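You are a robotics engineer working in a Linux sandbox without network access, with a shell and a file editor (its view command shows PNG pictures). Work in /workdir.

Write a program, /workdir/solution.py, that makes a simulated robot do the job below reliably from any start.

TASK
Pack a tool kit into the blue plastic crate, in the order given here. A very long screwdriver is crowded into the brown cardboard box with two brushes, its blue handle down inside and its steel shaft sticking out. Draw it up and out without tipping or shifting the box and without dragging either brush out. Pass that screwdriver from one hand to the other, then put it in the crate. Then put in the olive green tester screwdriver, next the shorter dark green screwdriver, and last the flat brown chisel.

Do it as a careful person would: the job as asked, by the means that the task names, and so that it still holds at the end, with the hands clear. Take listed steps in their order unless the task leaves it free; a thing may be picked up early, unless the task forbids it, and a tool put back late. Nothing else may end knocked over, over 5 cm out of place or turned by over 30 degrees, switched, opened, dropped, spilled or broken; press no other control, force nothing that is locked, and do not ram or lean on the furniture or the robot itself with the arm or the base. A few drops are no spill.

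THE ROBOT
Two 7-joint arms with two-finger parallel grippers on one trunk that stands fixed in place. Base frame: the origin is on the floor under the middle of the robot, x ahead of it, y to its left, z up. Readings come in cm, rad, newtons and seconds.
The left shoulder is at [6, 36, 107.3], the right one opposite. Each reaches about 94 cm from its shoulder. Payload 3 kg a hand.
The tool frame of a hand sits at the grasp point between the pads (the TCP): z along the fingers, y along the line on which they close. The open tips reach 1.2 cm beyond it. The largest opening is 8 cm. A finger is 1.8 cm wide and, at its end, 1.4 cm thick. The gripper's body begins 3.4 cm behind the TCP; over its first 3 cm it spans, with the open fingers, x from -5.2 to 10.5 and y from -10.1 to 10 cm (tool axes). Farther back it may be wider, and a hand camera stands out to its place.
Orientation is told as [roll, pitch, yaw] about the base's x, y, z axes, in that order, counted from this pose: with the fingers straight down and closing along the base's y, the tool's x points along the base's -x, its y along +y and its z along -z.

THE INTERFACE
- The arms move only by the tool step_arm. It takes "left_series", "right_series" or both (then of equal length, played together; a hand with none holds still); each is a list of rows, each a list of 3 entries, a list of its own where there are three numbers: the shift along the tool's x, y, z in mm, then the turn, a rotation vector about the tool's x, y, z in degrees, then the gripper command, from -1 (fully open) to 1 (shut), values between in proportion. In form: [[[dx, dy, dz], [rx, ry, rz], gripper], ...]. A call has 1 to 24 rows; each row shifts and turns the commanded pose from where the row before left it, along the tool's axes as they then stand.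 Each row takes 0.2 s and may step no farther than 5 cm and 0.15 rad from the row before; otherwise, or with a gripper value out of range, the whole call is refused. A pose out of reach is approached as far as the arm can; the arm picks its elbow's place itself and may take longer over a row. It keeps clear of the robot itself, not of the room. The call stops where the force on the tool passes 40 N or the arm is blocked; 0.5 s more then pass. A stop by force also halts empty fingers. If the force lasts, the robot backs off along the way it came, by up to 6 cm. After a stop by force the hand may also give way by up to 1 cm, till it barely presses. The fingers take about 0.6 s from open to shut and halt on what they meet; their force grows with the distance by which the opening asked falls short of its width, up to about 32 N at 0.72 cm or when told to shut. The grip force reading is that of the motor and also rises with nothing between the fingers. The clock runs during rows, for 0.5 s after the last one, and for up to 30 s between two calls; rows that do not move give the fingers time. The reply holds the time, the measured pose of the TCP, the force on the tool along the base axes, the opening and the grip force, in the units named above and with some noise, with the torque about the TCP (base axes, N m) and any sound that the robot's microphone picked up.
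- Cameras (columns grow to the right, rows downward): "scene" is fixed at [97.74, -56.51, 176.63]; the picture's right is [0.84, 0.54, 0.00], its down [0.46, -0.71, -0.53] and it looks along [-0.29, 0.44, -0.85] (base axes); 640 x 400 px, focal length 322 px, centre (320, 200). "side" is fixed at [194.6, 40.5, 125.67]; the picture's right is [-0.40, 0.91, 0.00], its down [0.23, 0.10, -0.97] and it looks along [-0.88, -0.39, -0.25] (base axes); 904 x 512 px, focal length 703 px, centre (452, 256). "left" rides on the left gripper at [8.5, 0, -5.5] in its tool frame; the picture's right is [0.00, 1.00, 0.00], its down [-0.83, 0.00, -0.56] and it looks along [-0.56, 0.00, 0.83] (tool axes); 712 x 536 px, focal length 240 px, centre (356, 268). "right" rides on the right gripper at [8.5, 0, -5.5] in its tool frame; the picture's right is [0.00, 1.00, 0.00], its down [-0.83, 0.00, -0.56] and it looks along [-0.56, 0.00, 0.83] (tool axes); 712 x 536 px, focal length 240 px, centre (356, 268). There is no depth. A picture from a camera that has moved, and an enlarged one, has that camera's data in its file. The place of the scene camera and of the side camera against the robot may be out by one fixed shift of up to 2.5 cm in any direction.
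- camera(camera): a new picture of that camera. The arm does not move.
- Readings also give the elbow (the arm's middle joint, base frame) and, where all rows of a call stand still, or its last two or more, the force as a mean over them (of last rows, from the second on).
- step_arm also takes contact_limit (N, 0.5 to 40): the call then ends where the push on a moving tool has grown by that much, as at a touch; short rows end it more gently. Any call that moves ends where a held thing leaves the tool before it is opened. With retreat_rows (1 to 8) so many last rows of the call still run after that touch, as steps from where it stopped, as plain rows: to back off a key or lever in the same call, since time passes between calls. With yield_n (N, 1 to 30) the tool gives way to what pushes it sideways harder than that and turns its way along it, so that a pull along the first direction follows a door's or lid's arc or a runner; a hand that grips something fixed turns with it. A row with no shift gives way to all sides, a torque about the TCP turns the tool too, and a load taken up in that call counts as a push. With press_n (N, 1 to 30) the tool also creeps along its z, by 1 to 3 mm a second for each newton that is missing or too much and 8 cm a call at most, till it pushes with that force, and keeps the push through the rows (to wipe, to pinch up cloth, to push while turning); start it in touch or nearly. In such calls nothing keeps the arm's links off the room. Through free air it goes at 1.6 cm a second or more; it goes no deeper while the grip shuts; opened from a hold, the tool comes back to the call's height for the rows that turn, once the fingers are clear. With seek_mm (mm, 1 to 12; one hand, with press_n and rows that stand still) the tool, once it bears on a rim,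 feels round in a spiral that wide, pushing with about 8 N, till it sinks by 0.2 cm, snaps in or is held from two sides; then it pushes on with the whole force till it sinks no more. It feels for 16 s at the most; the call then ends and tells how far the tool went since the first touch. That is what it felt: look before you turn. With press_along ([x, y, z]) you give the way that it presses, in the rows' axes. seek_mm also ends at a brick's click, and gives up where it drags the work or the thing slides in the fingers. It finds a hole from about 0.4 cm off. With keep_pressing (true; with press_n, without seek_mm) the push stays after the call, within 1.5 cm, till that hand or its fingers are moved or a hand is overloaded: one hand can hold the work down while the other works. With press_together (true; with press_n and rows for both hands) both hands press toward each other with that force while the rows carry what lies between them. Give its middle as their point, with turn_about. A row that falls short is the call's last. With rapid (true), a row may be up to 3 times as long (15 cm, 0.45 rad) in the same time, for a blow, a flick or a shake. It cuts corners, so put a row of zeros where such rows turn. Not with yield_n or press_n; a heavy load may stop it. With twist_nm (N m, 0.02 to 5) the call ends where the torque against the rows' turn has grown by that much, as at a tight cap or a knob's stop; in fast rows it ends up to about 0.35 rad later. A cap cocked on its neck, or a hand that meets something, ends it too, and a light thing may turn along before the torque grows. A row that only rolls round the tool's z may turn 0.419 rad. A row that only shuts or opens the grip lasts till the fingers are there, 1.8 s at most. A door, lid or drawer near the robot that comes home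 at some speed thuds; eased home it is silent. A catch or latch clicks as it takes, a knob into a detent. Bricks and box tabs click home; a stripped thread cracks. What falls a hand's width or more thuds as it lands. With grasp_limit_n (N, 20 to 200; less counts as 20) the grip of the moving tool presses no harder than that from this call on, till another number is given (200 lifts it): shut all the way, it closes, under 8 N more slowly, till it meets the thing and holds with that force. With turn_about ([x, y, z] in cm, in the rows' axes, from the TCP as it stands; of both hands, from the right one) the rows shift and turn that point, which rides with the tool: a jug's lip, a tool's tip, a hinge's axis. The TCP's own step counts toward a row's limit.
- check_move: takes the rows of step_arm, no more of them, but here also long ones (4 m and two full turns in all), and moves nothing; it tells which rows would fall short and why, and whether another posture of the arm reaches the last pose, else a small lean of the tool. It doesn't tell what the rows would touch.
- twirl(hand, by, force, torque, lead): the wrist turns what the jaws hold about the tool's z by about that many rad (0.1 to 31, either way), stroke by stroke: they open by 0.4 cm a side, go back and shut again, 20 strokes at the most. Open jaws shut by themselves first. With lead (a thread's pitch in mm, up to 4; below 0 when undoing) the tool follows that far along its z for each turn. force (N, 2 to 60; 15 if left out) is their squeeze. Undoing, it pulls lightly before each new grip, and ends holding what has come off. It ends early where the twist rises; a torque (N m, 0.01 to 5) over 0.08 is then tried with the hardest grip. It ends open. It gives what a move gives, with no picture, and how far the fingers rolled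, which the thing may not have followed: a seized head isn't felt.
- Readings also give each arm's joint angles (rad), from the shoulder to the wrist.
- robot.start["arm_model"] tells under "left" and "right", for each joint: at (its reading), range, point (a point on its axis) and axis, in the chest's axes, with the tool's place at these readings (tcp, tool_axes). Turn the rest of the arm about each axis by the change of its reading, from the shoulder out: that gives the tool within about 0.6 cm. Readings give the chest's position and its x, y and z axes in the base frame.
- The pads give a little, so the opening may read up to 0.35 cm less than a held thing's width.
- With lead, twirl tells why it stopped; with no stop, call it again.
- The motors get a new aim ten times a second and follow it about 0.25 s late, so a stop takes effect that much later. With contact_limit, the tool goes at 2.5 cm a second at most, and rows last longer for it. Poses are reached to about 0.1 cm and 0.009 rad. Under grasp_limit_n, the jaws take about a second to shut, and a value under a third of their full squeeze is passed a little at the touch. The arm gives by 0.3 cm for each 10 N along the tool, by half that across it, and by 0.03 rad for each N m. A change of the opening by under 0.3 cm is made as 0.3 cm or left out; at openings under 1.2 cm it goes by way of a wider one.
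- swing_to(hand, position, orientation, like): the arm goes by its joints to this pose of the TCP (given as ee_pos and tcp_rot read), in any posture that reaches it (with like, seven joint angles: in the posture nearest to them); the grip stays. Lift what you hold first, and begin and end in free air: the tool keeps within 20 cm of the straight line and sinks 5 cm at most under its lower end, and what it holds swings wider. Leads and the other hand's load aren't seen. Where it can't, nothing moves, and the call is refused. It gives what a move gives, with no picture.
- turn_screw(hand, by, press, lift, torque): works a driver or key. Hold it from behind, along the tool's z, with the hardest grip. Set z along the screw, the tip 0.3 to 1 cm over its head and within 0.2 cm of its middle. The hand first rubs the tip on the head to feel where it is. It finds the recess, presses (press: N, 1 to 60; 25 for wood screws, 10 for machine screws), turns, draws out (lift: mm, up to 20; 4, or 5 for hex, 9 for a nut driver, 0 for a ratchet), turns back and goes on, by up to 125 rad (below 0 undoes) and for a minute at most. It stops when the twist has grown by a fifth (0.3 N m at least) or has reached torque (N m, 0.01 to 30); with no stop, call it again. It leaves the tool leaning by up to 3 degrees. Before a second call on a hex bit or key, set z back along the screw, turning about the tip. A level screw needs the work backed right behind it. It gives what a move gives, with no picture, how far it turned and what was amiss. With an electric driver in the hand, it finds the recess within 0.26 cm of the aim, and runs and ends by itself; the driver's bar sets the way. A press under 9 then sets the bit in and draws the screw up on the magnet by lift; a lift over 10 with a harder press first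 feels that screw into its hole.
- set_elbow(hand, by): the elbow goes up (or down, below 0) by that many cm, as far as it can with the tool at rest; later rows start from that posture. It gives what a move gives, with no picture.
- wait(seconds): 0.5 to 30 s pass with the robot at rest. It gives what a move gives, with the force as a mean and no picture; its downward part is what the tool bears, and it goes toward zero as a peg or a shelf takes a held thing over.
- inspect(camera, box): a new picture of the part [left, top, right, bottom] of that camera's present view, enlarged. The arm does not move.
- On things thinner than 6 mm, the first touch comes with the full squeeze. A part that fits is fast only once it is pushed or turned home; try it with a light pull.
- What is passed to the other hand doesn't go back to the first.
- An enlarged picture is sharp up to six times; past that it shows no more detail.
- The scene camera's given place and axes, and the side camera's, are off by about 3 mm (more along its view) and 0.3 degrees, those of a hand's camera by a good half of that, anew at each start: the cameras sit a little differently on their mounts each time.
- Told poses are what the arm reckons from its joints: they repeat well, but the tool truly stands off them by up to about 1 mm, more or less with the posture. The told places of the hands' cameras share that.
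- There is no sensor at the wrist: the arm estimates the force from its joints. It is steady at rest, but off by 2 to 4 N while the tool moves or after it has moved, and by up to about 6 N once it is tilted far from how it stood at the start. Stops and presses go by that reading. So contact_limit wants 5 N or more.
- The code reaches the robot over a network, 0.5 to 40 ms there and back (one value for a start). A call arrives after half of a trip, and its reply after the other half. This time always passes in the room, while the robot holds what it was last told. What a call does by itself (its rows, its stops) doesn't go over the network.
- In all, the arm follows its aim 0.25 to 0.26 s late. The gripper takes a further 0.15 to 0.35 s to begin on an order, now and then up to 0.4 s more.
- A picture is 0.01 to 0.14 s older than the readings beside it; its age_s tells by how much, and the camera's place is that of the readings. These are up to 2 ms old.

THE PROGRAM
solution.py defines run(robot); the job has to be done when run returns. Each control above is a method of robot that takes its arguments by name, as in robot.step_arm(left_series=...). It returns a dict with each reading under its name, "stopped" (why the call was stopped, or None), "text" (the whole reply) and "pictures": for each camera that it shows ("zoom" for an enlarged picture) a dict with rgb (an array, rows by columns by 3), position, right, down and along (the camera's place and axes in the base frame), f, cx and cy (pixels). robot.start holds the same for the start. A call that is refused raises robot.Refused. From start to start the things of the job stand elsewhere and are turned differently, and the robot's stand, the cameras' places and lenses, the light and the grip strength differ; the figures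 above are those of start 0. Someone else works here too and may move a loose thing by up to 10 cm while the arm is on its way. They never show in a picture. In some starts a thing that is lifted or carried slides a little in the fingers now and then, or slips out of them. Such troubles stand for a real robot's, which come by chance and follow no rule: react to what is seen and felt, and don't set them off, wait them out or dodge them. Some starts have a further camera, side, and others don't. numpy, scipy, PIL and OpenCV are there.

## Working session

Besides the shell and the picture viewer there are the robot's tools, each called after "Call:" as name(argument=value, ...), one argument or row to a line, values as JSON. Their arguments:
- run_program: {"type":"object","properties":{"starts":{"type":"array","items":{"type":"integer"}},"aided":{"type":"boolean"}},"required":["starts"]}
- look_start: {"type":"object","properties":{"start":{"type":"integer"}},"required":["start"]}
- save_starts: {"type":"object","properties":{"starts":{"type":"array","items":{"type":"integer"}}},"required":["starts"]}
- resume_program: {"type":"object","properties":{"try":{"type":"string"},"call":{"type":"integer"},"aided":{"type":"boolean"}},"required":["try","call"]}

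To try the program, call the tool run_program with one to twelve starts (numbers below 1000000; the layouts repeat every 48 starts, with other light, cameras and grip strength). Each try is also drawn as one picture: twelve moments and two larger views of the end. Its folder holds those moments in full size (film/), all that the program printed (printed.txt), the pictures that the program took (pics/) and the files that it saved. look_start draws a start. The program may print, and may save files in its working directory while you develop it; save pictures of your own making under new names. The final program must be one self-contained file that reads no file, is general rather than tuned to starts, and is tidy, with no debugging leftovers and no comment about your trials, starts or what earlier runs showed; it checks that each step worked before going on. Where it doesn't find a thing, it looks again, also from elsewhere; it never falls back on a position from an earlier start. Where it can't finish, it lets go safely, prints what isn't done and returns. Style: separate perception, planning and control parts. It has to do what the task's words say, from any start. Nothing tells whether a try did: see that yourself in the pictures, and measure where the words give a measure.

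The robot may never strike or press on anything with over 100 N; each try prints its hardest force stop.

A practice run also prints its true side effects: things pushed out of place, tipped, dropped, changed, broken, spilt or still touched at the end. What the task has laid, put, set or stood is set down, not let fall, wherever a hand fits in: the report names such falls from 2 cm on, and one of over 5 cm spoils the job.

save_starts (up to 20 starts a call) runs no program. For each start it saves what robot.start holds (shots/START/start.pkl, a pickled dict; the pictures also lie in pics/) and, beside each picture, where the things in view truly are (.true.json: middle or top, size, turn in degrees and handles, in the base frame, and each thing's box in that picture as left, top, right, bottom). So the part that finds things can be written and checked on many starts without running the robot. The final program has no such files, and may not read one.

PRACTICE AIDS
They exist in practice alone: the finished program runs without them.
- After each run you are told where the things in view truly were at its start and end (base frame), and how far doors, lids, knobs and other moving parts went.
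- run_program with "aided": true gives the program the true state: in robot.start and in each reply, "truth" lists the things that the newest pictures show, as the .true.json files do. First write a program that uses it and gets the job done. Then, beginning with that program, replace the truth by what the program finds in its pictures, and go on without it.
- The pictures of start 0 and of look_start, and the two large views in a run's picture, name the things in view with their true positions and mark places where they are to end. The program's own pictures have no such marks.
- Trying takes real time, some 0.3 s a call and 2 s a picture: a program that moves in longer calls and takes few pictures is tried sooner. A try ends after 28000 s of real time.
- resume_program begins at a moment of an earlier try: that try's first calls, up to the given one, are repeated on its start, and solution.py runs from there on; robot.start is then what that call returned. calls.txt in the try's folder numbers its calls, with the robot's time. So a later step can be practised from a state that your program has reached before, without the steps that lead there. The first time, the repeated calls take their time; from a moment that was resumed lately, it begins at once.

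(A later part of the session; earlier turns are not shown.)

```bash
cd /workdir && cat src/c_planning.py
```

```text
# =============================================================================
# Planning
# =============================================================================

LEAST_SLACK = 0.25
SKIM = 0.1
STAND_OFF = 11.0
LIFT = 3.5
RELEASE_GAP = 1.6
SWING = 0.2
NUDGE_GAP = 0.9


def patch(centre, half):
    """The corners of a level patch round a point."""
    return corners(centre - np.r_[half, 0], centre + np.r_[half, 0])


def least(balls, distances):
    return (distances - balls[..., 3]).min(-1)


def separation(a, b):
    """The least gap between two sets of balls."""
    a, b = a.astype(np.float32), b.astype(np.float32)
    squares = dot(a[..., :3], a[..., :3]) + np.swapaxes(dot(b[..., :3], b[..., :3]), -1, -2)
    squares -= 2 * a[..., :3] @ np.swapaxes(b[..., :3], -1, -2)
    return (np.sqrt(np.abs(squares)) - a[..., 3:] - b[..., None, :, 3]).min((-1, -2))


def backed(T, by):
    """A hand's pose drawn back along its fingers."""
    return shifted(T, -T[..., :3, 2] * by)


def lean(T):
    return np.arccos(np.clip(-T[..., 2, 2], -1, 1))


def effort_of(start, goals):
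    """A small cost for how far a hand has to go and to turn."""
    cosine = ((start[:3, :3] * goals[..., :3, :3]).sum((-1, -2)) - 1) / 2
    return 0.015 * np.linalg.norm(goals[..., :3, 3] - start[:3, 3], axis=-1) + 0.3 * np.arccos(np.clip(cosine, -1, 1))


def strain(*slacks):
    """A cost for each row of slacks that grows as one runs out; over 100 once one has."""
    slacks = np.column_stack(slacks)
    short = np.maximum(LEAST_SLACK - slacks, 0)
    return (3 * np.exp(-np.maximum(slacks, 0) / 0.6) + 10 * short).sum(1) + 100 * short.any(1)


def optimise(cost, bounds, rng, effort=1.0):
    """The cheapest parameters that a random search within the bounds finds, and their cost."""
    low, high = np.array(bounds, float).T

    def costs(rows):
        return np.concatenate([cost(part.T) for part in np.array_split(rows, 1 + len(rows) // 300)])

    pool = rng.uniform(low, high, (int(1500 * effort), len(low)))
    price = costs(pool)
    for spread, lines in ((0.15, 40), (0.1, 28), (0.07, 20), (0.05, 14), (0.03, 10), (0.03, 6), (0.015, 4), (0.008, 3)):
        kept = np.argsort(price)[:int(lines * effort + 0.5)]
        steps = rng.normal(0, spread, (len(kept), 400 // lines, len(low))) * (high - low)
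        steps *= rng.random(steps.shape) < 0.6
        steps[:, 0] = 0
        tried = np.clip(pool[kept, None] + steps, low, high)
        prices = costs(tried.reshape(-1, len(low))).reshape(len(kept), -1)
        pool, price = tried[np.arange(len(kept)), prices.argmin(1)], prices.min(1)
    return pool[price.argmin()], price.min()


def cheapest_path(lengths, least_strains, strain_of, most_checks=250):
    """The cheapest chain of legs from point 0 to point 1, or None. The true strain of a leg,
    strain_of(i, j), is worked out only once the leg looks worth taking."""
    prices, known = lengths + least_strains + 0.3, np.zeros(lengths.shape, bool)
    while True:
        usable = (prices < 100) & (known | (known.sum() < 2 * most_checks))
        following = csgraph.dijkstra(prices * usable, indices=1, return_predecessors=True)[1]
        if following[0] < 0:
            return None
        path = [0]
        while path[-1] != 1:
            path.append(following[path[-1]])
        unknown = [(i, j) for i, j in zip(path, path[1:]) if not known[i, j]]
        if not unknown:
            return path
        for i, j in unknown:
            prices[i, j] = prices[j, i] = lengths[i, j] + strain_of(i, j)
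            known[i, j] = known[j, i] = True


def square_grip(s, flip, pitch):
    """The pose of a tool in a hand that holds it at s, pitched about the line of closing."""
    rot = spin(EY, pitch) @ spin(EZ, np.pi * (flip > 0)) @ FINGERS_DOWN
    return inverse(pose(rot, np.multiply.outer(s, EX)))


@dataclass
class Pick:
    """A way to take a lying tool: the place along it, and the hand's flip, pitch and skew."""
    hand: str
    tool: Tool
    way: np.ndarray
    relay: bool = False     # whether the tool is only to be laid where it can be taken better

    @property
    def opening(self):
        width, skew = self.tool.grip_near(self.way[0])[1], np.abs(self.way[3])
        return np.minimum((width + 2 * PAD_HALF_WIDTH * np.sin(skew)) / np.cos(skew) + 2.6, FULL_OPENING)

    def grasp(self, T, floor):
        """The hand's pose on the tool that lies at T, and the hold that it gives."""
        s, flip, pitch, skew = self.way
        s = self.tool.grip_near(s)[0]
        rot = spin(EY, pitch) @ spin(EZ, np.pi * (flip > 0)) @ FINGERS_DOWN
        pos = self.tool.point(T, s)
        pos[..., 2] = floor + SKIM + fingertip_depth(rot, 0)
        grip = inverse(pose(spin(EZ, heading(T)) @ rot, pos)) @ T
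        return pose(spin(EZ, heading(T) + skew) @ rot, pos), Hold(self.hand, self.tool, grip)

    def aim(self, T, floor):
        return self.grasp(T, floor)[0]


@dataclass
class Nudge:
    """A way to push a lying tool with one open finger: the place along it (beyond it for its ends),
    the side, the push's veer and length, and the hand's yaw, pitch and roll."""
    hand: str
    tool: Tool
    way: np.ndarray
    opening = FULL_OPENING

    def stroke(self, T, floor):
        """The hand's pose beside the tool that lies at T, the point that it pushes, and the push."""
        place, side, veer, length, yaw, pitch, roll = self.way
        s = np.clip(place, 0, self.tool.length)
        endwise = s != place
        inward = np.where(endwise, np.pi * (place > s), -np.copysign(np.pi / 2, side))
        normal, way = (spin(EZ, heading(T) + inward + turn)[..., 0] for turn in (0, veer))
        point = self.tool.point(T, s)
        finger = (point - normal * (PAD_HALF_WIDTH + ~endwise * self.tool.radius(s))[..., None] - NUDGE_GAP * way
                  + spin(EZ, heading(T))[:, 1] * (0.8 * side * endwise)[..., None])
        rot = spin(EZ, heading(T) + yaw) @ spin(EY, pitch) @ spin(EX, roll) @ FINGERS_DOWN
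        pos = finger + rot[..., 1] * np.copysign((FULL_OPENING + PAD_THICKNESS) / 2, rot[..., 2, 1:2]) - 0.6 * rot[..., 2]
        pos[..., 2] = floor + SKIM + fingertip_depth(rot, FULL_OPENING)
        return pose(rot, pos), point, way * (length * np.where(endwise, 0.6, 1) + NUDGE_GAP)[..., None]

    def aim(self, T, floor):
        return self.stroke(T, floor)[0]


@dataclass
class Berth:
    """Where a hand lets go of a tool, how far above that it comes in, and the gap left under it."""
    tcp: np.ndarray
    rise: float
    gap: float


class Planner:
    """Chooses grasps, places and routes that the arms can reach without touching anything."""

    def __init__(self, arms, room, mishaps=()):
        self.arms, self.room, self.mishaps = arms, room, mishaps
        self.rng = np.random.default_rng(0)

    def search(self, cost, bounds, what):
        for effort in (1.0, 3.0):
            best, price = optimise(cost, bounds, self.rng, effort)
            if price < 100:
                return best, price
        raise Setback(f"there is no clear way to {what}")

    def wariness(self, tcp):
        """A cost for poses that are like those at which a hand was held up."""
        return sum(6 * np.exp(-effort_of(T, tcp) / 0.12) for T in self.mishaps)

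    def clearance(self, balls):
        return least(balls, self.room.distance(balls[..., :3]))

    def tool_clearance(self, balls, but):
        return least(balls, self.room.tool_distance(balls[..., :3], but))

    def headroom(self, balls):
        return least(balls, balls[..., 2] - self.room.floor(balls[..., :3]))

    def slacks(self, hand, poses, opening):
        """What a hand has to spare at each of the poses: in reach, in roll, in the wrist,
        between hand or arm and what stands about, and between palm and bench."""
        arm, limits = self.arms[hand].posture(poses)
        body = place_balls(poses, hand_balls(opening))
        free = [self.clearance(body), self.clearance(arm), self.headroom(body[..., FINGERS:, :]) - 0.6]
        return np.concatenate([limits, np.stack(free, -1)], -1)

    # ---- picking up ---------------------------------------------------------

    def pick_bounds(self, tool):
        return [(tool.grips[0][0], tool.grips[-1][1]), (-1, 1), (-0.75, 0.75), (-0.9, 0.9)]

    def pick_cost(self, pick, T):
        tcp, hold = pick.grasp(T, self.room.floor(pick.tool.point(T)))
        poses = np.stack([tcp, shifted(tcp, EZ * LIFT), backed(tcp, STAND_OFF * 0.6), backed(tcp, STAND_OFF)])
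        body = place_balls(tcp, hand_balls(pick.opening))
        squared = self.clearance(hold.balls(tcp)) + max(1.5 - self.clearance(place_balls(T, pick.tool.balls())), 0)
        cost = strain(self.slacks(pick.hand, poses, pick.opening).min(0), self.tool_clearance(body, pick.tool),
                      self.tool_clearance(body[:, FINGERS:], None), np.maximum(squared, LEAST_SLACK))
        skew = np.abs(pick.way[3])
        cost += 1.5 * lean(tcp) ** 2 + 0.45 * skew * hold.lever + 8 * skew ** 2 + pick.tool.imbalance(hold.place)
        return cost + self.wariness(tcp), hold

    def still_clear(self, plan, T):
        """Whether a pick or a nudge is still free of everything with its tool at T."""
        plan = replace(plan, way=plan.way[:, None])
        return (self.pick_cost(plan, T)[0] if isinstance(plan, Pick) else self.nudge_cost(plan, T))[0] < 100

    def pick(self, hand, tool, T, bounds=(), sequel=lambda hold, rest: 0.0):
        """The best way to take a tool, counting the cost of what the hold is then used for."""
        def cost(p):
            price, hold = self.pick_cost(Pick(hand, tool, p[:4]), T)
            return price + sequel(hold, p[4:])

        best, price = self.search(cost, self.pick_bounds(tool) + list(bounds), f"take the {tool.name}")
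        return Pick(hand, tool, best[:4]), price

    # ---- pushing a tool out into the open -------------------------------------

    def openness(self, points, tool):
        """How much room a hand has round points of a tool."""
        return np.minimum(np.minimum(self.room.distance(points + 3 * EZ), 3 * self.room.tool_distance(points, tool)), 11)

    def nudge_cost(self, nudge, T):
        tool = nudge.tool
        start, point, push = nudge.stroke(T, self.room.floor(tool.point(T)))
        poses = np.stack([backed(start, STAND_OFF), backed(start, 4), start, shifted(start, push),
                          backed(shifted(start, push), STAND_OFF)])
        bodies = place_balls(poses, hand_balls(nudge.opening))
        lying, pushed = (place_balls(place, tool.balls()) for place in (T, shifted(T[None].repeat(len(push), 0), push)))
        gain = self.openness(point + push, tool) - self.openness(point, tool)
        cost = strain(self.slacks(nudge.hand, poses, nudge.opening).min(0) + (0, 0, 0, 0, 0, 0.3),
                      self.tool_clearance(bodies, tool).min(0), self.tool_clearance(bodies[:3], None).min(0),
                      self.clearance(pushed) - min(self.clearance(lying), 0), self.tool_clearance(pushed, tool) + 0.5,
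                      self.room.inland(pushed).min(-1) / 2 - 0.5, gain - 0.5)
        return cost + 0.5 * lean(start) ** 2 + nudge.way[2] ** 2 + 0.1 * nudge.way[3] - 0.8 * gain + self.wariness(start)

    def nudge(self, hands, tool, T):
        """The best way to push a tool to where a hand has more room for it."""
        bounds = [(-tool.length / 3, tool.length * 4 / 3), (-1, 1), (-0.6, 0.6), (2, 7), (-np.pi, np.pi),
                  (-0.9, 0.9), (-0.4, 0.4)]
        found = [(*optimise(lambda p: self.nudge_cost(Nudge(hand, tool, p), T), bounds, self.rng, 4.0), hand)
                 for hand in hands]
        way, price, hand = min(found, key=lambda option: option[1])
        if price > 90:
            raise Setback(f"there is no clear way to take the {tool.name} or to push it")
        return Nudge(hand, tool, way)

    # ---- setting down -------------------------------------------------------

    def berth(self, hold, frame, p):
        """The berth for a place (x, y in a frame), heading, roll, dip and gap; and the tool's fall."""
        x, y, yaw, roll, dip, gap_left = p
        tool, gap_left = hold.tool, np.maximum(gap_left, 0)
        rot = spin(EZ, yaw) @ spin(EY, tool.slope + dip) @ spin(EX, roll)
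        rot = frame[:3, :3] @ rot @ np.swapaxes(hold.grip[..., :3, :3], -1, -2)
        balls = hold.balls(pose(rot))
        depth = np.maximum(-least(balls, balls[..., 2]), fingertip_depth(rot, hold.width + RELEASE_GAP))
        pos = frame[:3, 3] + np.multiply.outer(x, frame[:3, 0]) + np.multiply.outer(y, frame[:3, 1])
        floor = self.room.floor(pos)
        pos[..., 2] = floor + depth + gap_left
        tcp = pose(rot, pos)
        fall = tool.point(tcp @ hold.grip, tool.balance)[..., 2] - (floor + tool.lying - tool.slope * tool.balance)
        rise = np.where(self.room.in_crate(pos), CRATE_SIZE[2] - CRATE_FLOOR + 2 - gap_left, LIFT) + SWING * hold.lever
        return Berth(tcp, rise, gap_left), fall

    def berth_cost(self, hold, berth, fall, p):
        poses = np.stack([shifted(berth.tcp, np.multiply.outer(berth.rise * k, EZ)) for k in (0, 0.33, 0.67, 1)])
        opening = hold.width + RELEASE_GAP
        low = np.concatenate([place_balls(berth.tcp, hand_balls(opening)), hold.balls(berth.tcp)], -2)
        cost = strain(self.slacks(hold.hand, poses, opening).min(0), 0.8 * self.tool_clearance(low, hold.tool) + 0.1,
                      4.3 - fall)
        tilt = 0.4 * lean(berth.tcp) ** 2 + (6 if hold.tool.flat else 1.5) * p[3] ** 2 + 3 * p[4] ** 2
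        cost += tilt + self.wariness(berth.tcp)
        return cost + 0.5 * np.maximum(fall, 0) ** 2 + 3 * np.maximum(fall - 1.5, 0) + 0.5 * (berth.gap > 0)

    def stow_bounds(self, tool):
        x, y = CRATE_SIZE[:2] / 2 - CRATE_WALL - 3
        roll, dip = 0.3 if tool.flat else 0.6, 4.0 / tool.length
        return [(-x, x), (-y, y), (-np.pi, np.pi), (-roll, roll), (-dip, dip), (-4, 3)]

    def stow_cost(self, hold, p):
        berth, fall = self.berth(hold, self.room.crate, p)
        balls = place_balls(inverse(self.room.crate), hold.balls(berth.tcp))
        inside = CRATE_SIZE[:2] / 2 - CRATE_WALL - np.abs(balls[..., :2]) - balls[..., 3:]
        return self.berth_cost(hold, berth, fall, p) + strain(inside.min(-2))

    def stow(self, hold, tcp):
        def cost(p):
            return self.stow_cost(hold, p) + effort_of(tcp, self.berth(hold, self.room.crate, p)[0].tcp)

        best, _ = self.search(cost, self.stow_bounds(hold.tool), f"lay the {hold.tool.name} in the crate")
        return self.berth(hold, self.room.crate, best)[0]

    def rest_bounds(self, tool):
        return [(45, 85), (-30, 30), (-np.pi, np.pi), (-0.1, 0.1), (-0.05, 0.05), (0, 0)]

    def rest_cost(self, hold, p, taker):
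        """The cost of laying a tool on the bench for a hand to take it up again from above."""
        berth, fall = self.berth(hold, pose(), p)
        balls, T = hold.balls(berth.tcp), berth.tcp @ hold.grip
        again = [self.slacks(taker, hand_pose(hold.tool.point(T, hold.tool.balance) + EZ, heading(T) + turn), 5.0)
                 for turn in (0, np.pi)]
        open_bench = strain(self.room.inland(balls).min(-1) / 4 - 0.5, self.clearance(balls) / 3,
                            self.tool_clearance(balls, hold.tool) / 2, np.where(self.room.in_crate(T[..., :3, 3]), -9, 9))
        return self.berth_cost(hold, berth, fall, p) + open_bench + np.minimum(*(strain(s) for s in again))

    def rest(self, hold, tcp, taker):
        def cost(p):
            return self.rest_cost(hold, p, taker) + effort_of(tcp, self.berth(hold, pose(), p)[0].tcp)

        best, _ = self.search(cost, self.rest_bounds(hold.tool), f"lay the {hold.tool.name} on the bench")
        return self.berth(hold, pose(), best)[0]

    # ---- passing from hand to hand ------------------------------------------

    MEETING_BOUNDS = [(45, 80), (-22, 22), (6, 26), (-np.pi, np.pi), (-0.9, 0.9), (-0.9, 0.9), (0, 1)]

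    def stowing_grips(self, hand, tool):
        """Grips from which a hand can lay a tool in the crate, and their costs."""
        def grip(p):
            return square_grip(*p[:3])

        def cost(p):
            return self.stow_cost(Hold(hand, tool, grip(p)), p[3:]) + 0.5 * p[2] ** 2 + 1.5 * tool.imbalance(p[0])

        for effort in (1.0, 3.0):
            found = [optimise(cost, [stretch[:2], (flip, flip), (-0.6, 0.6)] + self.stow_bounds(tool), self.rng, effort)
                     for stretch in tool.grips for flip in (-1, 1)]
            found = [(grip(p), price) for p, price in found if price < 100]
            if found:
                return tuple(np.array(column) for column in zip(*found))
        raise Setback(f"there is no clear way to lay the {tool.name} in the crate")

    def meeting(self, hold, grips, p):
        """The poses of giver and taker, the taker's hold and its cost, for a place (x, y, height),
        a heading, the two hands' rolls about the tool and a choice among the taker's grips."""
        x, y, height, yaw, giver_roll, taker_roll, choice = p
        choice = np.minimum(choice * len(grips[0]), len(grips[0]) - 1).astype(int)
        taken = Hold(OTHER[hold.hand], hold.tool, grips[0][choice])
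        T = pose(spin(EZ, yaw), np.stack([x, y, self.room.level + height], -1)) @ pose(pos=-hold.tool.balance * EX)
        giver, taker = (T @ pose(spin(EX, roll)) @ inverse(h.grip) for roll, h in ((giver_roll, hold), (taker_roll, taken)))
        return giver, taker, taken, grips[1][choice]

    def meeting_cost(self, hold, grips, p):
        giver, taker, taken, cost = self.meeting(hold, grips, p)
        hands, arms = [], []
        for h, tcp in ((hold, giver), (taken, taker)):
            poses = np.stack([tcp, backed(tcp, STAND_OFF)])
            hands.append(place_balls(poses, hand_balls(h.width + 3.5)))
            arms.append(self.arms[h.hand].posture(poses)[0])
            cost = cost + strain(self.slacks(h.hand, poses, h.width + 3.5).min(0) - (0.5, 0, 0.5, 1, 1, 3))
            cost = cost + 0.3 * lean(tcp) ** 2
        bodies = [np.concatenate([hand[..., FINGERS::2, :], arm], -2) for hand, arm in zip(hands, arms)]
        apart = [separation(a, b) for k in (0, 1) for a, b in ((arms[k][0], bodies[1 - k][0]), (bodies[k][1], bodies[1 - k][0]))]
        uncrossed = SIDE[taken.hand] * (backed(taker, 20) - backed(giver, 20))[:, 1, 3]
        balls = hold.balls(giver, SWING)
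        cost += strain(separation(hands[0][0], hands[1][0]) / 1.5 - 0.7, np.min(apart, 0) / 2 - 1.5, uncrossed / 8 - 0.5,
                       self.clearance(balls) / 2 - 0.5, self.room.inland(balls).min(-1) / 4,
                       np.where(self.room.in_crate(balls[..., :3]).any(-1), -9, 9))
        return cost + 0.04 * p[2] + 1.0 * np.cos(p[4] - p[5]) ** 2

    def meet(self, hold, grips, tcp):
        """Where the hands meet: the giver's pose, the taker's, and the hold that the taker gets."""
        def cost(p):
            return self.meeting_cost(hold, grips, p) + effort_of(tcp, self.meeting(hold, grips, p)[0])

        best, _ = self.search(cost, self.MEETING_BOUNDS, f"pass the {hold.tool.name}")
        return self.meeting(hold, grips, best)[:3]

    # ---- looking ------------------------------------------------------------

    def viewpoint(self, hand, now, points, other, flaw):
        """A pose from which a hand's camera has the points in view, and its cost.
        flaw(eye, lines) is the caller's cost for places of the camera and its lines of sight."""
        def cost(tcp):
            eye = carry(tcp, CAMERA_PLACE[None])
            lines = np.linspace(points, eye, 24)[1:]
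            body = np.concatenate([place_balls(tcp, HAND[::8]), self.arms[hand].posture(tcp)[0]], -2)
            price = strain(self.slacks(hand, tcp, FULL_OPENING) - (2.5, 0, 1, 3, 3, 6), separation(body, other[::4]) / 3 - 4)
            price += 20 * (1 - dot(unit(points.mean(0) - eye[:, 0]), tcp[:, :3, :3] @ CAMERA_AIM)[:, 0])
            price += 3 * np.exp(-np.maximum(self.room.distance(lines).min(0), 0) / 1.5).mean(-1)
            return price + flaw(eye[:, 0], lines) + effort_of(now, tcp)

        heights = self.room.level + np.array([14, 48])
        bounds = [(38, 90), (-55, 55), heights, (-np.pi, np.pi), (-1.0, 0.6)]
        best, price = self.search(lambda p: cost(hand_pose(p[:3].T, p[3], p[4])), bounds, "look")
        staying = cost(now[None])[0] - 1.0
        return (now, staying) if staying < price else (hand_pose(best[:3], *best[3:]), price)

    def overlook(self, hand, now, target, other, earlier):
        """A pose that looks down on a place from elsewhere than the earlier eyes did, and its cost."""
        def flaw(eye, _):
            repeats = sum(4 * np.exp(-np.linalg.norm(eye - seen, axis=1) / 12) for seen in earlier)
            return repeats + 6 * (1 + unit(target - eye)[:, 2]) + (np.linalg.norm(target - eye, axis=1) / 20 - 2) ** 2

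        return self.viewpoint(hand, now, patch(target, (4, 4))[::2], other, flaw)

    def search_places(self, last_seen):
        """Places at which to look for a tool: where it was last seen, then all over the bench."""
        places = np.column_stack(combinations((58.0, 84.0), np.arange(-44.0, 45, 22)))
        places = np.vstack([self.room.crate[:2, 3], places[self.room.inland(places) > -5]])
        centre = (60, 0) if last_seen is None else last_seen[:2]
        places = sorted(places, key=lambda place: np.linalg.norm(place - centre))
        return [np.r_[place, self.room.level] for place in [centre] * 2 + places * 2]

    def side_view(self, now, hold, tcp, other):
        """A pose from which the free hand sees the held tool from the side."""
        points = hold.tool.point(tcp @ hold.grip, np.linspace(0, hold.tool.length, 7))

        def flaw(eye, lines):
            rays = points.mean(0) - eye
            hidden = block_distance(lines, backed(tcp, 30), np.array([7, 21, 26.6])).min(0) < 0.5
            return (4 * hidden.mean(-1) + 4 * (1 - np.abs(unit(rays) @ tcp[:3, 1])) ** 2
                    + (np.linalg.norm(rays, axis=1) / 50 - 0.9) ** 2)

        return self.viewpoint(OTHER[hold.hand], now, points, other, flaw)[0]

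    # ---- routes -------------------------------------------------------------

    def route_slacks(self, hand, poses, opening, hold, other):
        body = place_balls(poses, hand_balls(opening))
        if hold:
            body = np.concatenate([body, hold.balls(poses, SWING)], -2)
        everything = np.concatenate([body, self.arms[hand].posture(poses)[0]], -2)
        free = [self.clearance(body) - 1.0, self.headroom(body) - 1.0, body[..., 0].min(-1) - 22,
                self.tool_clearance(body, hold and hold.tool) - 0.5, separation(everything, other) - 2.0]
        return np.concatenate([self.slacks(hand, poses, opening), np.stack(free, -1)], -1)

    def hazard(self, hold, poses):
        """How badly a tool would land if it fell: far, by a wall or near the bench's edge."""
        points = hold.tool.point(poses @ hold.grip, np.linspace(0, hold.tool.length, 5)[:, None])
        height = points[..., 2].mean(0) - self.room.level
        points[..., 2] = self.room.level + 2
        crowded = np.exp(-np.maximum(self.room.distance(points), 0) / 5).mean(0)
        return 0.04 * height + 1.5 * crowded + 2 * np.exp(-np.maximum(self.room.inland(points[1]), 0) / 5)

    def way_points(self, a, b, count):
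        """The two ends of a route, places above them, and places strewn about between them."""
        heights = np.arange(min(a[2], b[2]), max(a[2], b[2], self.room.level + 45), 3.0)
        above = [np.r_[c[:2], z, c[3:]] for c in (a, b) for z in (*heights, a[2], b[2]) if z > c[2] + 1]
        shares = np.clip(self.rng.uniform(-0.4, 1.4, (count, 2)), 0, 1)
        strewn = a + (b - a) * np.repeat(shares, 3, axis=1)
        strewn[:, :2] += self.rng.normal(0, 10, (count, 2)) * (self.rng.random((count, 1)) < 0.7)
        strewn[:, 2] = self.rng.choice(heights, count)
        return np.vstack([a, b, *above, strewn])

    def blocked_legs(self, poses):
        """For each pair of poses, whether the straight way between them leads the palm into something."""
        palms = backed(poses, 7)[:, :3, 3].astype(np.float32)
        return self.room.distance(np.linspace(palms[:, None], palms, 16)[1:-1]).min(0) < 2.8

    def route(self, hand, start, goal, opening, hold, other):
        """Poses that lead a hand, with what it holds, to a goal and keep it clear of all."""
        def roll_to_spare(end):
            return min(self.arms[hand].posture(from_coordinates(np.linspace(a, end, 90)))[1][:, 1].min(), 0)

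        def slacks(c):
            nearness = np.clip(1.3 - np.linalg.norm(c[:, :3] - [[a[:3]], [b[:3]]], axis=-1) / 10, 0, 1)
            return (self.route_slacks(hand, from_coordinates(c), opening, hold, other)
                    + (nearness[..., None] * allowance[:, None]).max(0))

        def leg_strain(i, j):
            return strain(slacks(np.linspace(points[i], points[j], int(sizes[i, j] / 2.5) + 2)).min(0)[None])[0]

        a, b = coordinates(start), coordinates(goal)
        turn = wrap(b[5] - a[5])
        b = max((np.r_[b[:5], a[5] + t] for t in (turn, turn - np.copysign(2 * np.pi, turn))), key=roll_to_spare)
        allowance = np.maximum(0.6 - self.route_slacks(hand, np.stack([start, goal]), opening, hold, other), 0)
        for count in (150, 0, 60):
            points = self.way_points(a, b, count)
            crowding = strain(slacks(points))
            points, crowding = points[crowding < 100], crowding[crowding < 100]
            poses = from_coordinates(points)
            sizes = leg_size(points[:, None], points) @ (1, max(hold.lever, 12) if hold else 12)
            rates = 0.02 + 0.04 * (self.hazard(hold, poses) if hold else 0 * crowding)
            path = cheapest_path(0.3 + sizes * (rates[:, None] + rates) / 2,
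                                 np.maximum(crowding[:, None], crowding) + 100 * self.blocked_legs(poses), leg_strain)
            if path:
                break
        else:
            raise Setback(f"there is no clear route for the {hand} hand")
        return [from_coordinates(c) for p, q in zip(points[path], points[path[1:]])
                for c in np.linspace(p, q, int(abs(q[5] - p[5]) / 2.2) + 2)[1:]]
```

```bash
cd /workdir && cat src/d_control.py
```

```text
# =============================================================================
# Control
# =============================================================================

class Rig:
    """Moves the arms, works the grippers and takes pictures; keeps the newest readings."""
    MOST_ROWS = 24
    TOUCH = 7.0

    def __init__(self, robot):
        self.robot, self.reading = robot, robot.start
        chest = pose(np.array(robot.start["chest axes"]).T, robot.start["chest position"])
        self.arms = {hand: Arm(hand, robot.start["arm_model"][hand], chest) for hand in SIDE}
        self.asked = {hand: FULL_OPENING for hand in SIDE}
        self.mishaps = []
        self.casts = dict.fromkeys((*SIDE, "scene"), 0.0)
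        self.casts = {camera: colour_cast(self.view(camera, robot.start)) for camera in self.casts}
        self.first_views = {camera: self.view(camera, robot.start) for camera in self.casts}
        self.first_poses = {hand: self.tcp(hand) for hand in SIDE}

    def tcp(self, hand):
        rot = Rotation.from_euler("xyz", self.reading[hand + "_tcp_rot"]).as_matrix()
        return pose(rot @ FINGERS_DOWN, self.reading[hand + "_ee_pos"])

    def opening(self, hand):
        return self.reading[hand + "_gripper_width"]

    def body(self, hand):
        return self.arms[hand].body(self.tcp(hand), self.opening(hand))

    def view(self, camera, reply):
        """A camera's picture in a reply, with the robot masked out."""
        pictures = reply["pictures"]
        view = View(pictures["zoom" if "zoom" in pictures else camera], self.casts[camera])
        for hand in SIDE:
            if hand == camera:
                view.blank_hand(self.tcp(hand), self.opening(hand))
            else:
                view.blank_balls(view.clear, self.body(hand) + (0, 0, 0, 0 if camera in SIDE else 2))
        return view

    def look(self, camera):
        return self.view(camera, self.robot.camera(camera=camera))

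    def look_closely(self, hand, points):
        """A view from a hand's camera, enlarged to show the given points."""
        first, since = self.first_views[hand], self.first_poses[hand] @ inverse(self.tcp(hand))
        size = np.array(first.size)
        pixels = np.clip(first.project(carry(since, points)), 0, size)
        extent = size * np.clip((np.ptp(pixels, axis=0) / size).max(), 0.17, 0.95)
        corner = np.clip((pixels.min(0) + pixels.max(0) - extent) / 2, 0, size - extent)
        box = np.r_[corner, corner + extent].astype(int).tolist()
        return self.view(hand, self.robot.inspect(camera=hand, box=box))

    def rows(self, hand, poses):
        """The rows that lead a hand from the first of the poses through the others."""
        steps = inverse(poses[:-1]) @ poses[1:]
        turns = Rotation.from_matrix(steps[:, :3, :3]).as_rotvec(degrees=True)
        grip = 1 - 2 * self.asked[hand] / FULL_OPENING
        return [[(10 * step[:3, 3]).tolist(), turn.tolist(), grip] for step, turn in zip(steps, turns)]

    def leg(self, hand, goal):
        """Coordinates of the hand as it stands and of a goal, less than a half turn apart."""
        start, goal = coordinates(self.tcp(hand)), coordinates(goal)
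        goal[5] = start[5] + wrap(goal[5] - start[5])
        return start, goal

    def command(self, control, **arguments):
        """Calls a control of the robot and tells why it was stopped, if it was."""
        try:
            self.reading = control(**arguments)
        except self.robot.Refused as refusal:
            raise Setback(f"a move was refused: {refusal}") from refusal
        return self.reading["stopped"]

    def send(self, series, **limits):
        return self.command(self.robot.step_arm, **{hand + "_series": rows for hand, rows in series.items()}, **limits)

    def stray(self, hand):
        """How far an elbow is from where the arm's model has it."""
        return np.linalg.norm(self.body(hand)[Arm.ELBOW, :3] - self.reading[hand + "_elbow"])

    def lift_elbow(self, hand):
        if self.stray(hand) > 6:
            with suppress(Setback):
                self.command(self.robot.set_elbow, hand=hand, by=30)

    def unwind(self, hand):
        """Rolls a hand to the middle of its last joint's range."""
        model = self.robot.start["arm_model"][hand]
        way = np.sign(np.dot(model["axis"][6], model["tool_axes"][2]))
        by = way * (np.mean(model["range"][6]) - self.reading[hand + "_joint angles"][6])
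        self.glide({hand: self.tcp(hand) @ pose(spin(EZ, by))})

    def resume_posture(self, hand):
        """Takes an arm by its joints to the kind of posture that it started in; the hand ends where it is."""
        like = [*self.robot.start[hand + "_joint angles"][:6], self.reading[hand + "_joint angles"][6]]
        self.command(self.robot.swing_to, hand=hand, position=self.reading[hand + "_ee_pos"],
                     orientation=self.reading[hand + "_tcp_rot"], like=like)

    def glide(self, goals, pace=1.0):
        """Takes one hand or both straight to their goals, easing in and out."""
        while True:
            legs = {hand: self.leg(hand, goal) for hand, goal in goals.items()}
            need = max(np.max(leg_size(*leg) / (3.0, 0.095)) for leg in legs.values()) / pace + 1
            parts = int(np.ceil(need / self.MOST_ROWS))
            t = np.linspace(0, 1, int(np.ceil(need / parts)) + 1)[:, None]
            poses = {hand: from_coordinates(a + (b - a) * t * t * (3 - 2 * t) / parts) for hand, (a, b) in legs.items()}
            stopped = self.send({hand: self.rows(hand, poses[hand]) for hand in goals})
            if stopped:
                raise Setback(f"a move was stopped: {stopped}")
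            for hand in goals:
                distance, angle = gap(self.tcp(hand), poses[hand][-1])
                if distance > 1.5 or angle > 0.12:
                    raise Setback(f"the {hand} hand fell short")
            if parts == 1:
                return

    def feel(self, hand, goal, step=0.5):
        """Takes a hand slowly toward a goal; tells why it stopped on the way, if it did."""
        a, b = self.leg(hand, goal)
        count = np.clip(np.ceil(np.max(leg_size(a, b) / (step, 0.05))), 1, self.MOST_ROWS)
        poses = from_coordinates(np.linspace(a, b, int(count) + 1))
        opening = self.opening(hand)
        stopped = self.send({hand: self.rows(hand, poses)}, contact_limit=self.TOUCH)
        if self.opening(hand) < 0.75 * opening and not self.asked[hand]:
            raise Setback(f"the {hand} hand lost what it held")
        return stopped

    def creep(self, hand, goal, tolerance=0.25):
        """Takes a hand slowly to a goal and tells whether it got there. A touch that holds it up
        twice running, farther from the goal than the tolerance, is a setback."""
        for _ in range(4):
            before = gap(self.tcp(hand), goal)[0]
            stopped = self.feel(hand, goal)
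            left = gap(self.tcp(hand), goal)[0]
            if left < (0.25 if stopped else 0.5):
                return True
            if before - left < 0.5:
                break
        if left > tolerance:
            self.mishaps.append(goal)
            raise Setback(f"the {hand} hand was held up {left:.1f} cm short")
        return False

    def touch_down(self, hand, goal, early=0.0):
        """Brings a hand down to where it should touch; tells how much higher it did, or None."""
        if self.creep(hand, shifted(goal, 0.9 * EZ), early) and not self.feel(hand, shifted(goal, -1.5 * EZ), 0.1):
            return None
        return self.tcp(hand)[2, 3] - goal[2, 3]

    def pinch(self, hand, width, tolerance):
        """Shuts the fingers on a thing of a known width. They stop short at first, so as not to
        squeeze something thinner; if the width is wrong, they open again and that is a setback."""
        opening = self.asked[hand]
        for stage in (max(width - 0.8, 0), 0):
            self.grip(hand, stage)
            found = self.opening(hand)
            if not -0.45 < found - width < tolerance + 2 * (stage > 0):
                self.grip(hand, opening)
                raise Setback(f"the {hand} hand closed to {found:.1f} cm, not to {width:.1f} cm")

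    def grip(self, hand, opening):
        self.asked[hand] = float(np.clip(opening, 0, FULL_OPENING))
        self.send({hand: self.rows(hand, np.array([self.tcp(hand)] * 2))})
```

```bash
cd /workdir && cat src/e_job.py
```

```text
# =============================================================================
# The job
# =============================================================================

PARKING = {hand: hand_pose((50, side * 52, 121), -side * 0.5, -0.2) for hand, side in SIDE.items()}
SURVEY = {"left": hand_pose((66, 14, 120), 0, 0.05), "right": hand_pose((66, -26, 120), 0, 0.05)}
SURVEY_CROSS = np.array([(5.5, 0, 0), (0, 4, 0), (-4, 0, 0), (0, -6, 0), (0, 0, 0)])
SURVEY_SHIFTS = np.array([(0, 0, 0), (4, 10, 2), (-6, 4, 5)])
MOST_STEPS = 24
MOST_STRAY = 16.0


class Job:
    """Packs the kit tool by tool; after a setback it looks again and goes on from what it finds."""

    def __init__(self, robot):
        self.rig = Rig(robot)
        self.room = self.planner = self.crate_in_scene = None
        self.scene = self.rig.first_views["scene"]
        self.packer = self.packer_grips = self.hold = self.doubted = None
        self.last_seen = {}
        self.passed = False
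        self.relaid, self.packed = set(), []

    # ---- looking ------------------------------------------------------------

    def survey_from(self, shift):
        views = {hand: [] for hand in SIDE}
        for step in SURVEY_CROSS:
            self.rig.glide({hand: shifted(SURVEY[hand], shift + step) for hand in SIDE})
            for hand in SIDE:
                views[hand].append(self.rig.look(hand))
        points, colours = zip(*(stereo_cloud(cross[-1], cross[:-1]) for cross in views.values()))
        return build_room(np.vstack(points), np.vstack(colours), views["left"][::2] + views["right"][-1:])

    def survey(self):
        """Builds the room's model and notes where the tools lie."""
        rig = self.rig
        for shift in SURVEY_SHIFTS:
            try:
                self.room = room = self.survey_from(shift)
                break
            except Setback as setback:
                print(f"Survey: {setback}; looking from elsewhere.")
        else:
            raise Halt("the bench with the crate was not found")
        self.planner = Planner(rig.arms, room, rig.mishaps)
        self.packer = "left" if room.crate[1, 3] > 0 else "right"
        self.crate_in_scene = seek_crate(self.scene, room.crate, 4, rise=2.5)[0]
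        views = [rig.look_closely(hand, patch(np.r_[rig.tcp(hand)[:2, 3], room.level], (25, 28))) for hand in SIDE]
        for tool in KIT:
            self.note(tool, sight_tool(views, room, tool, np.array([60, 0, room.level]), np.array([40, 55])))

    def crate_moved(self):
        """Follows the crate in the scene camera; tells whether it stands elsewhere than it did."""
        view, before = self.rig.look("scene"), self.crate_in_scene
        T = follow_crate(view, self.scene, before)
        if T is None:
            return False
        self.room.move_crate(self.room.crate @ inverse(before) @ T)
        self.scene, self.crate_in_scene = view, T
        print("The crate has been moved.")
        return True

    def note(self, tool, sightings):
        """Enters the best sighting of a tool in the room's model, or strikes the tool from it."""
        self.room.tools.pop(tool, None)
        if sightings and sightings[0].score > LEAST_SCORE:
            self.room.tools[tool] = sightings[0].pose
            self.last_seen[tool] = tool.point(sightings[0].pose)
        return self.room.tools.get(tool)

    def look_over(self, target, eyes):
        """A view down on a place, from whichever hand has the better way to it."""
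        rig, options = self.rig, []
        for hand in SIDE:
            with suppress(Setback):
                T, price = self.planner.overlook(hand, rig.tcp(hand), target, rig.body(OTHER[hand]), eyes)
                options.append((price, hand, T))
        if not options:
            raise Setback("no hand can look at the place")
        _, hand, T = min(options, key=lambda option: option[0])
        self.travel(hand, T)
        rig.grip(hand, FULL_OPENING)
        view = rig.look_closely(hand, patch(target, (24, 24)))
        eyes.append(view.eye)
        return view

    def locate(self, tool):
        """Where a tool lies; if that is not known, the hands look for it from place to place."""
        eyes = []
        for target in self.planner.search_places(self.last_seen.get(tool)):
            if tool in self.room.tools:
                break
            with suppress(Setback):
                self.note(tool, sight_tool([self.look_over(target, eyes)], self.room, tool, target, 28))
        if tool not in self.room.tools:
            raise Halt(f"the {tool.name} was not found")
        return self.room.tools[tool]

    def watch(self, tcp):
        """Takes the free hand to where it sees the held tool from the side, with its hand at tcp."""
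        rig, hand = self.rig, self.hold.hand
        watcher, bodies = OTHER[hand], np.vstack([rig.body(hand), rig.arms[hand].body(tcp)])
        self.travel(watcher, self.planner.side_view(rig.tcp(watcher), self.hold, tcp, bodies))

    def review_grip(self):
        """Has the free hand's camera measure how the held tool sits, if need be from a better
        place; tells whether that has changed."""
        rig, hold = self.rig, self.hold
        tcp = rig.tcp(hold.hand)
        ends, margin = carry(tcp, hold.ends()), 3 + 0.2 * hold.lever
        for again in (False, True):
            if again:
                self.watch(tcp)
            view = rig.look_closely(OTHER[hold.hand], corners(ends.min(0) - margin, ends.max(0) + margin))
            sighting = sight_held(view, hold, tcp)
            self.check_hold()
            if sighting.score > SURE_SCORE and sighting.shown > 0.2:
                self.hold = Hold(hold.hand, hold.tool, inverse(tcp) @ sighting.pose)
                break
        return np.linalg.norm(self.hold.ends() - hold.ends(), axis=1).max() > 1.2

    # ---- moving -------------------------------------------------------------

    def holds(self, hand):
        return self.hold is not None and self.hold.hand == hand

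    def check_hold(self):
        """Makes sure that the fingers still hold the tool."""
        hold = self.hold
        if hold and self.rig.opening(hold.hand) < 0.5 * min(width for _, _, width in hold.tool.grips):
            self.last_seen[hold.tool] = hold.tool.point(self.rig.tcp(hold.hand) @ hold.grip, hold.tool.balance)
            self.hold = None
            raise Setback(f"the {hold.tool.name} slipped out of the {hold.hand} hand")

    def route(self, hand, goal):
        rig, other = self.rig, self.rig.body(OTHER[hand])
        if self.holds(OTHER[hand]):
            other = np.vstack([other, self.hold.balls(rig.tcp(OTHER[hand]))])
        opening = max(rig.opening(hand), rig.asked[hand])
        return self.planner.route(hand, rig.tcp(hand), goal, opening, self.hold if self.holds(hand) else None, other)

    def follow(self, hand, route):
        for T in route:
            self.rig.glide({hand: T}, 0.8 if self.holds(hand) else 1.0)
            self.check_hold()
            if self.rig.stray(hand) > MOST_STRAY:
                raise Setback(f"the {hand} elbow has strayed")
            self.rig.lift_elbow(hand)

    def travel(self, hand, goal):
        """Takes a hand to a goal by a clear route; the other hand makes way if it has to."""
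        if np.sum(gap(self.rig.tcp(hand), goal)) > 0.05:
            try:
                route = self.route(hand, goal)
            except Setback:
                self.park(OTHER[hand])
                route = self.route(hand, goal)
            self.follow(hand, route)

    def park(self, hand):
        """Takes an empty hand out of the way."""
        if not self.holds(hand) and gap(self.rig.tcp(hand), PARKING[hand])[0] > 2:
            self.follow(hand, self.route(hand, PARKING[hand]))

    # ---- the steps ----------------------------------------------------------

    def hand_for(self, tool):
        """The hand that has to take a tool up for its next step."""
        return OTHER[self.packer] if tool is LONG and not self.passed else self.packer

    def choose_plan(self, tool, T):
        """The way to take a tool, for passing it, for laying it in the crate or for laying it nearer;
        if there is none, the way to push it out into the open."""
        planner, hand = self.planner, self.hand_for(tool)
        if hand == self.packer:
            bounds, sequel = planner.stow_bounds(tool), planner.stow_cost
        else:
            self.packer_grips = grips = planner.stowing_grips(self.packer, tool)
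            bounds, sequel = planner.MEETING_BOUNDS, lambda hold, p: planner.meeting_cost(hold, grips, p)
        best, price = None, np.inf
        with suppress(Setback):
            best, price = planner.pick(hand, tool, T, bounds, sequel)
        if price < 5 or (best and tool in self.relaid):
            return best
        price -= planner.stowing_grips(self.packer, tool)[1].min() + 3
        helpers = (hand,) if tool is LONG and self.passed else SIDE
        for helper in helpers:
            with suppress(Setback):
                pick, cost = planner.pick(helper, tool, T, planner.rest_bounds(tool),
                                          lambda hold, p: planner.rest_cost(hold, p, hand))
                if cost < price:
                    best, price = pick, cost
                    best.relay = True
        return best or planner.nudge(helpers, tool, T)

    def last_look(self, hand, tool, T):
        """Makes sure that a tool still lies at T, by the fingers; a second look at the same place overrules it."""
        view = self.rig.look(hand)
        there = fit_lying(view, view.clear, self.room, tool, T)
        overruled = self.doubted is not None and gap(self.doubted, T)[0] < 1.0
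        self.doubted = None
        if there.shown > 0.15 and there.edges < LEAST_EDGES and not overruled:
            self.doubted = T
            raise Setback(f"the {tool.name} no longer lies by the fingers")

    def approach(self, plan, expected):
        """Brings the fingers down to a tool and tells how it lies and how much higher the bench was felt;
        or None if a close look shows that the plan no longer suits it."""
        rig, room, hand, tool = self.rig, self.room, plan.hand, plan.tool
        self.park(OTHER[hand])
        rig.asked[hand] = float(plan.opening)
        planned = plan.aim(expected, room.floor(tool.point(expected)))
        self.travel(hand, backed(planned, STAND_OFF))
        T = self.note(tool, sight_again(rig.look(hand), room, tool, expected))
        if T is None:
            raise Setback(f"the {tool.name} is not where it was seen")
        if tool.flat and T[:3, 0] @ expected[:3, 0] < 0:
            T = T @ pose(spin(EZ, np.pi), tool.length * EX)
        aim = plan.aim(T, room.floor(tool.point(T)))
        distance, angle = gap(aim, planned)
        if distance > 2.0 or angle > 0.25 or not self.planner.still_clear(plan, T):
            return None
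        rig.glide({hand: backed(aim, STAND_OFF - 2)})
        error = rig.touch_down(hand, shifted(aim, -SKIM * EZ))
        if error is not None:
            rig.glide({hand: shifted(rig.tcp(hand), SKIM * EZ)})
        self.last_look(hand, tool, shifted(T, (error or 0.0) * EZ))
        return T, error or 0.0

    def take_up(self, pick, T, error):
        """Shuts the fingers on the tool that lies between them and lifts it."""
        rig, room, hand, tool = self.rig, self.room, pick.hand, pick.tool
        hold = pick.grasp(T, room.floor(tool.point(T)))[1]
        rig.pinch(hand, hold.width, 0.5 + 4 * abs(pick.way[3]))
        self.hold = hold
        del room.tools[tool]
        room.relevel(error)
        rig.creep(hand, shifted(rig.tcp(hand), LIFT * EZ))
        if pick.relay:
            self.lay_nearer()

    def push(self, nudge, T):
        """Pushes the tool that lies by the finger; where it ends up has to be seen."""
        rig, hand = self.rig, nudge.hand
        del self.room.tools[nudge.tool]
        rig.creep(hand, shifted(rig.tcp(hand), nudge.stroke(T, self.room.level)[2] + SKIM * EZ), np.inf)
        rig.creep(hand, backed(rig.tcp(hand), STAND_OFF))

    def fetch(self, tool):
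        """Takes a tool up, or pushes it to where it can be taken."""
        expected = self.locate(tool)
        plan = self.choose_plan(tool, expected)
        reached = self.approach(plan, expected)
        if reached and isinstance(plan, Pick):
            self.take_up(plan, *reached)
        elif reached:
            self.push(plan, reached[0])

    def hand_over(self):
        """Passes the held tool to the other hand."""
        rig, planned = self.rig, self.hold
        giver, taker, tool = planned.hand, OTHER[planned.hand], planned.tool
        giving, taking, taken = self.planner.meet(planned, self.packer_grips, rig.tcp(giver))
        opening = float(taken.width + 3.5)
        if separation(rig.body(taker), place_balls(giving, HAND)) < 15:
            self.park(taker)
        self.travel(giver, giving)
        rig.asked[taker] = opening
        self.travel(taker, backed(taking, STAND_OFF))
        self.review_grip()
        aim = rig.tcp(giver) @ self.hold.grip @ inverse(giving @ planned.grip) @ taking
        if gap(aim, taking)[0] > 4:
            return
        self.travel(taker, backed(aim, STAND_OFF - 2))
        rig.creep(taker, aim, 0.6)
        self.check_hold()
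        try:
            rig.pinch(taker, taken.width, 0.45)
        except Setback:
            rig.creep(taker, backed(aim, STAND_OFF))
            raise
        self.hold, self.passed = taken, True
        rig.grip(giver, planned.width + 3.5)
        rig.creep(giver, backed(rig.tcp(giver), STAND_OFF))
        self.check_hold()

    def release(self, rise):
        """Lets go of the tool, which rests on something, and rises; tells where it should now lie."""
        rig, hand, tool = self.rig, self.hold.hand, self.hold.tool
        self.check_hold()
        T = rig.tcp(hand) @ self.hold.grip
        rig.grip(hand, self.hold.width + RELEASE_GAP)
        self.hold = None
        self.last_seen[tool] = middle = tool.point(T)
        self.room.tools[tool] = tool.lying_at(middle, heading(T), self.room.floor(middle))
        rig.creep(hand, shifted(rig.tcp(hand), rise * EZ))
        return self.room.tools[tool]

    def set_down(self, berth):
        """Lowers the held tool to its berth and lets go; tells where it should now lie."""
        rig, hand = self.rig, self.hold.hand
        if berth.gap > 0.3:
            rig.creep(hand, berth.tcp, 1.0)
        elif rig.touch_down(hand, shifted(berth.tcp, -berth.gap * EZ), 1.2) is not None:
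            rig.glide({hand: shifted(rig.tcp(hand), (SKIM + abs(berth.tcp[2, 1]) * RELEASE_GAP / 2) * EZ)})
        return self.release(berth.rise)

    def lay_nearer(self):
        """Lays the held tool on the open bench, where the hand that needs it can take it well."""
        hand, tool = self.hold.hand, self.hold.tool
        berth = self.planner.rest(self.hold, self.rig.tcp(hand), self.hand_for(tool))
        self.travel(hand, shifted(berth.tcp, berth.rise * EZ))
        self.relaid.add(tool)
        self.set_down(berth)

    def stow(self):
        """Lays the held tool in the crate and makes sure that it lies there."""
        rig, room, hand, tool = self.rig, self.room, self.hold.hand, self.hold.tool
        self.crate_moved()
        try:
            berth = self.planner.stow(self.hold, rig.tcp(hand))
        except Setback:
            return self.lay_nearer()
        if block_distance(rig.tcp(hand)[:3, 3], room.crate, CRATE_SIZE) < -CRATE_WALL:
            self.travel(hand, shifted(berth.tcp, LIFT * EZ))
        else:
            entry = shifted(berth.tcp, berth.rise * EZ)
            if tool is LONG:
                self.watch(entry)
            self.travel(hand, entry)
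            if self.crate_moved() or (tool is LONG and self.review_grip()):
                return
        expected = self.set_down(berth)
        self.note(tool, sight_again(rig.look(hand), room, tool, expected))
        if room.in_crate(tool.point(self.locate(tool))):
            self.packed.append(tool)

    def untangle(self, hand):
        """Brings an arm whose elbow has strayed back to its usual posture, stretched out high over the bench."""
        rig = self.rig
        self.park(OTHER[hand])
        high = rig.tcp(hand)
        high[2, 3] = max(high[2, 3], self.room.level + 40)
        rig.creep(hand, high, np.inf)
        rig.unwind(hand)
        rig.glide({hand: hand_pose((72, SIDE[hand] * 26, high[2, 3]), coordinates(rig.tcp(hand))[5])})
        rig.lift_elbow(hand)
        rig.resume_posture(hand)

    def recover(self):
        """After a setback, draws the empty hands back from whatever they are near."""
        if self.hold:
            with suppress(Setback):
                self.rig.grip(self.hold.hand, 0)
                self.check_hold()
        for hand in SIDE:
            T = self.rig.tcp(hand)
            if not self.holds(hand) and T[2, 3] < self.room.level + 6:
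                with suppress(Setback):
                    self.rig.grip(hand, max(self.rig.opening(hand), self.rig.asked[hand]))
                    self.rig.creep(hand, shifted(T, 6 * EZ) if self.room.in_crate(T[:3, 3]) else backed(T, 8))
            if self.rig.stray(hand) > MOST_STRAY:
                with suppress(Setback):
                    self.untangle(hand)

    def pack(self, tool):
        for _ in range(MOST_STEPS):
            try:
                if self.hold is None:
                    self.fetch(tool)
                elif self.hold.hand != self.hand_for(tool):
                    self.lay_nearer()
                elif self.hold.hand == self.packer:
                    self.stow()
                else:
                    self.hand_over()
            except Setback as setback:
                print(f"Setback: {setback}.")
                self.recover()
            if tool in self.packed:
                print(f"The {tool.name} is in the crate.")
                return
        raise Halt(f"the {tool.name} could not be packed")

    def lower_here(self):
        """Sets the held tool down on whatever is under it."""
        hand = self.hold.hand
        goal = self.rig.tcp(hand)
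        goal[2, 3] = self.room.level
        self.rig.creep(hand, goal, np.inf)
        self.rig.glide({hand: shifted(self.rig.tcp(hand), 3 * SKIM * EZ)})
        self.release(2 * LIFT)

    def finish(self):
        """Sets down what is still held and takes the hands out of the way."""
        for way in (self.lay_nearer, self.lower_here):
            if self.hold:
                with suppress(Setback):
                    way()
        for hand in (*SIDE, *SIDE):
            with suppress(Setback):
                self.park(hand)


def run(robot):
    job = Job(robot)
    try:
        job.survey()
        for tool in KIT:
            job.pack(tool)
    except Halt as reason:
        print(f"Stopped: {reason}.")
        print("Not packed: " + ", ".join(tool.name for tool in KIT if tool not in job.packed) + ".")
    if job.planner:
        job.finish()
```

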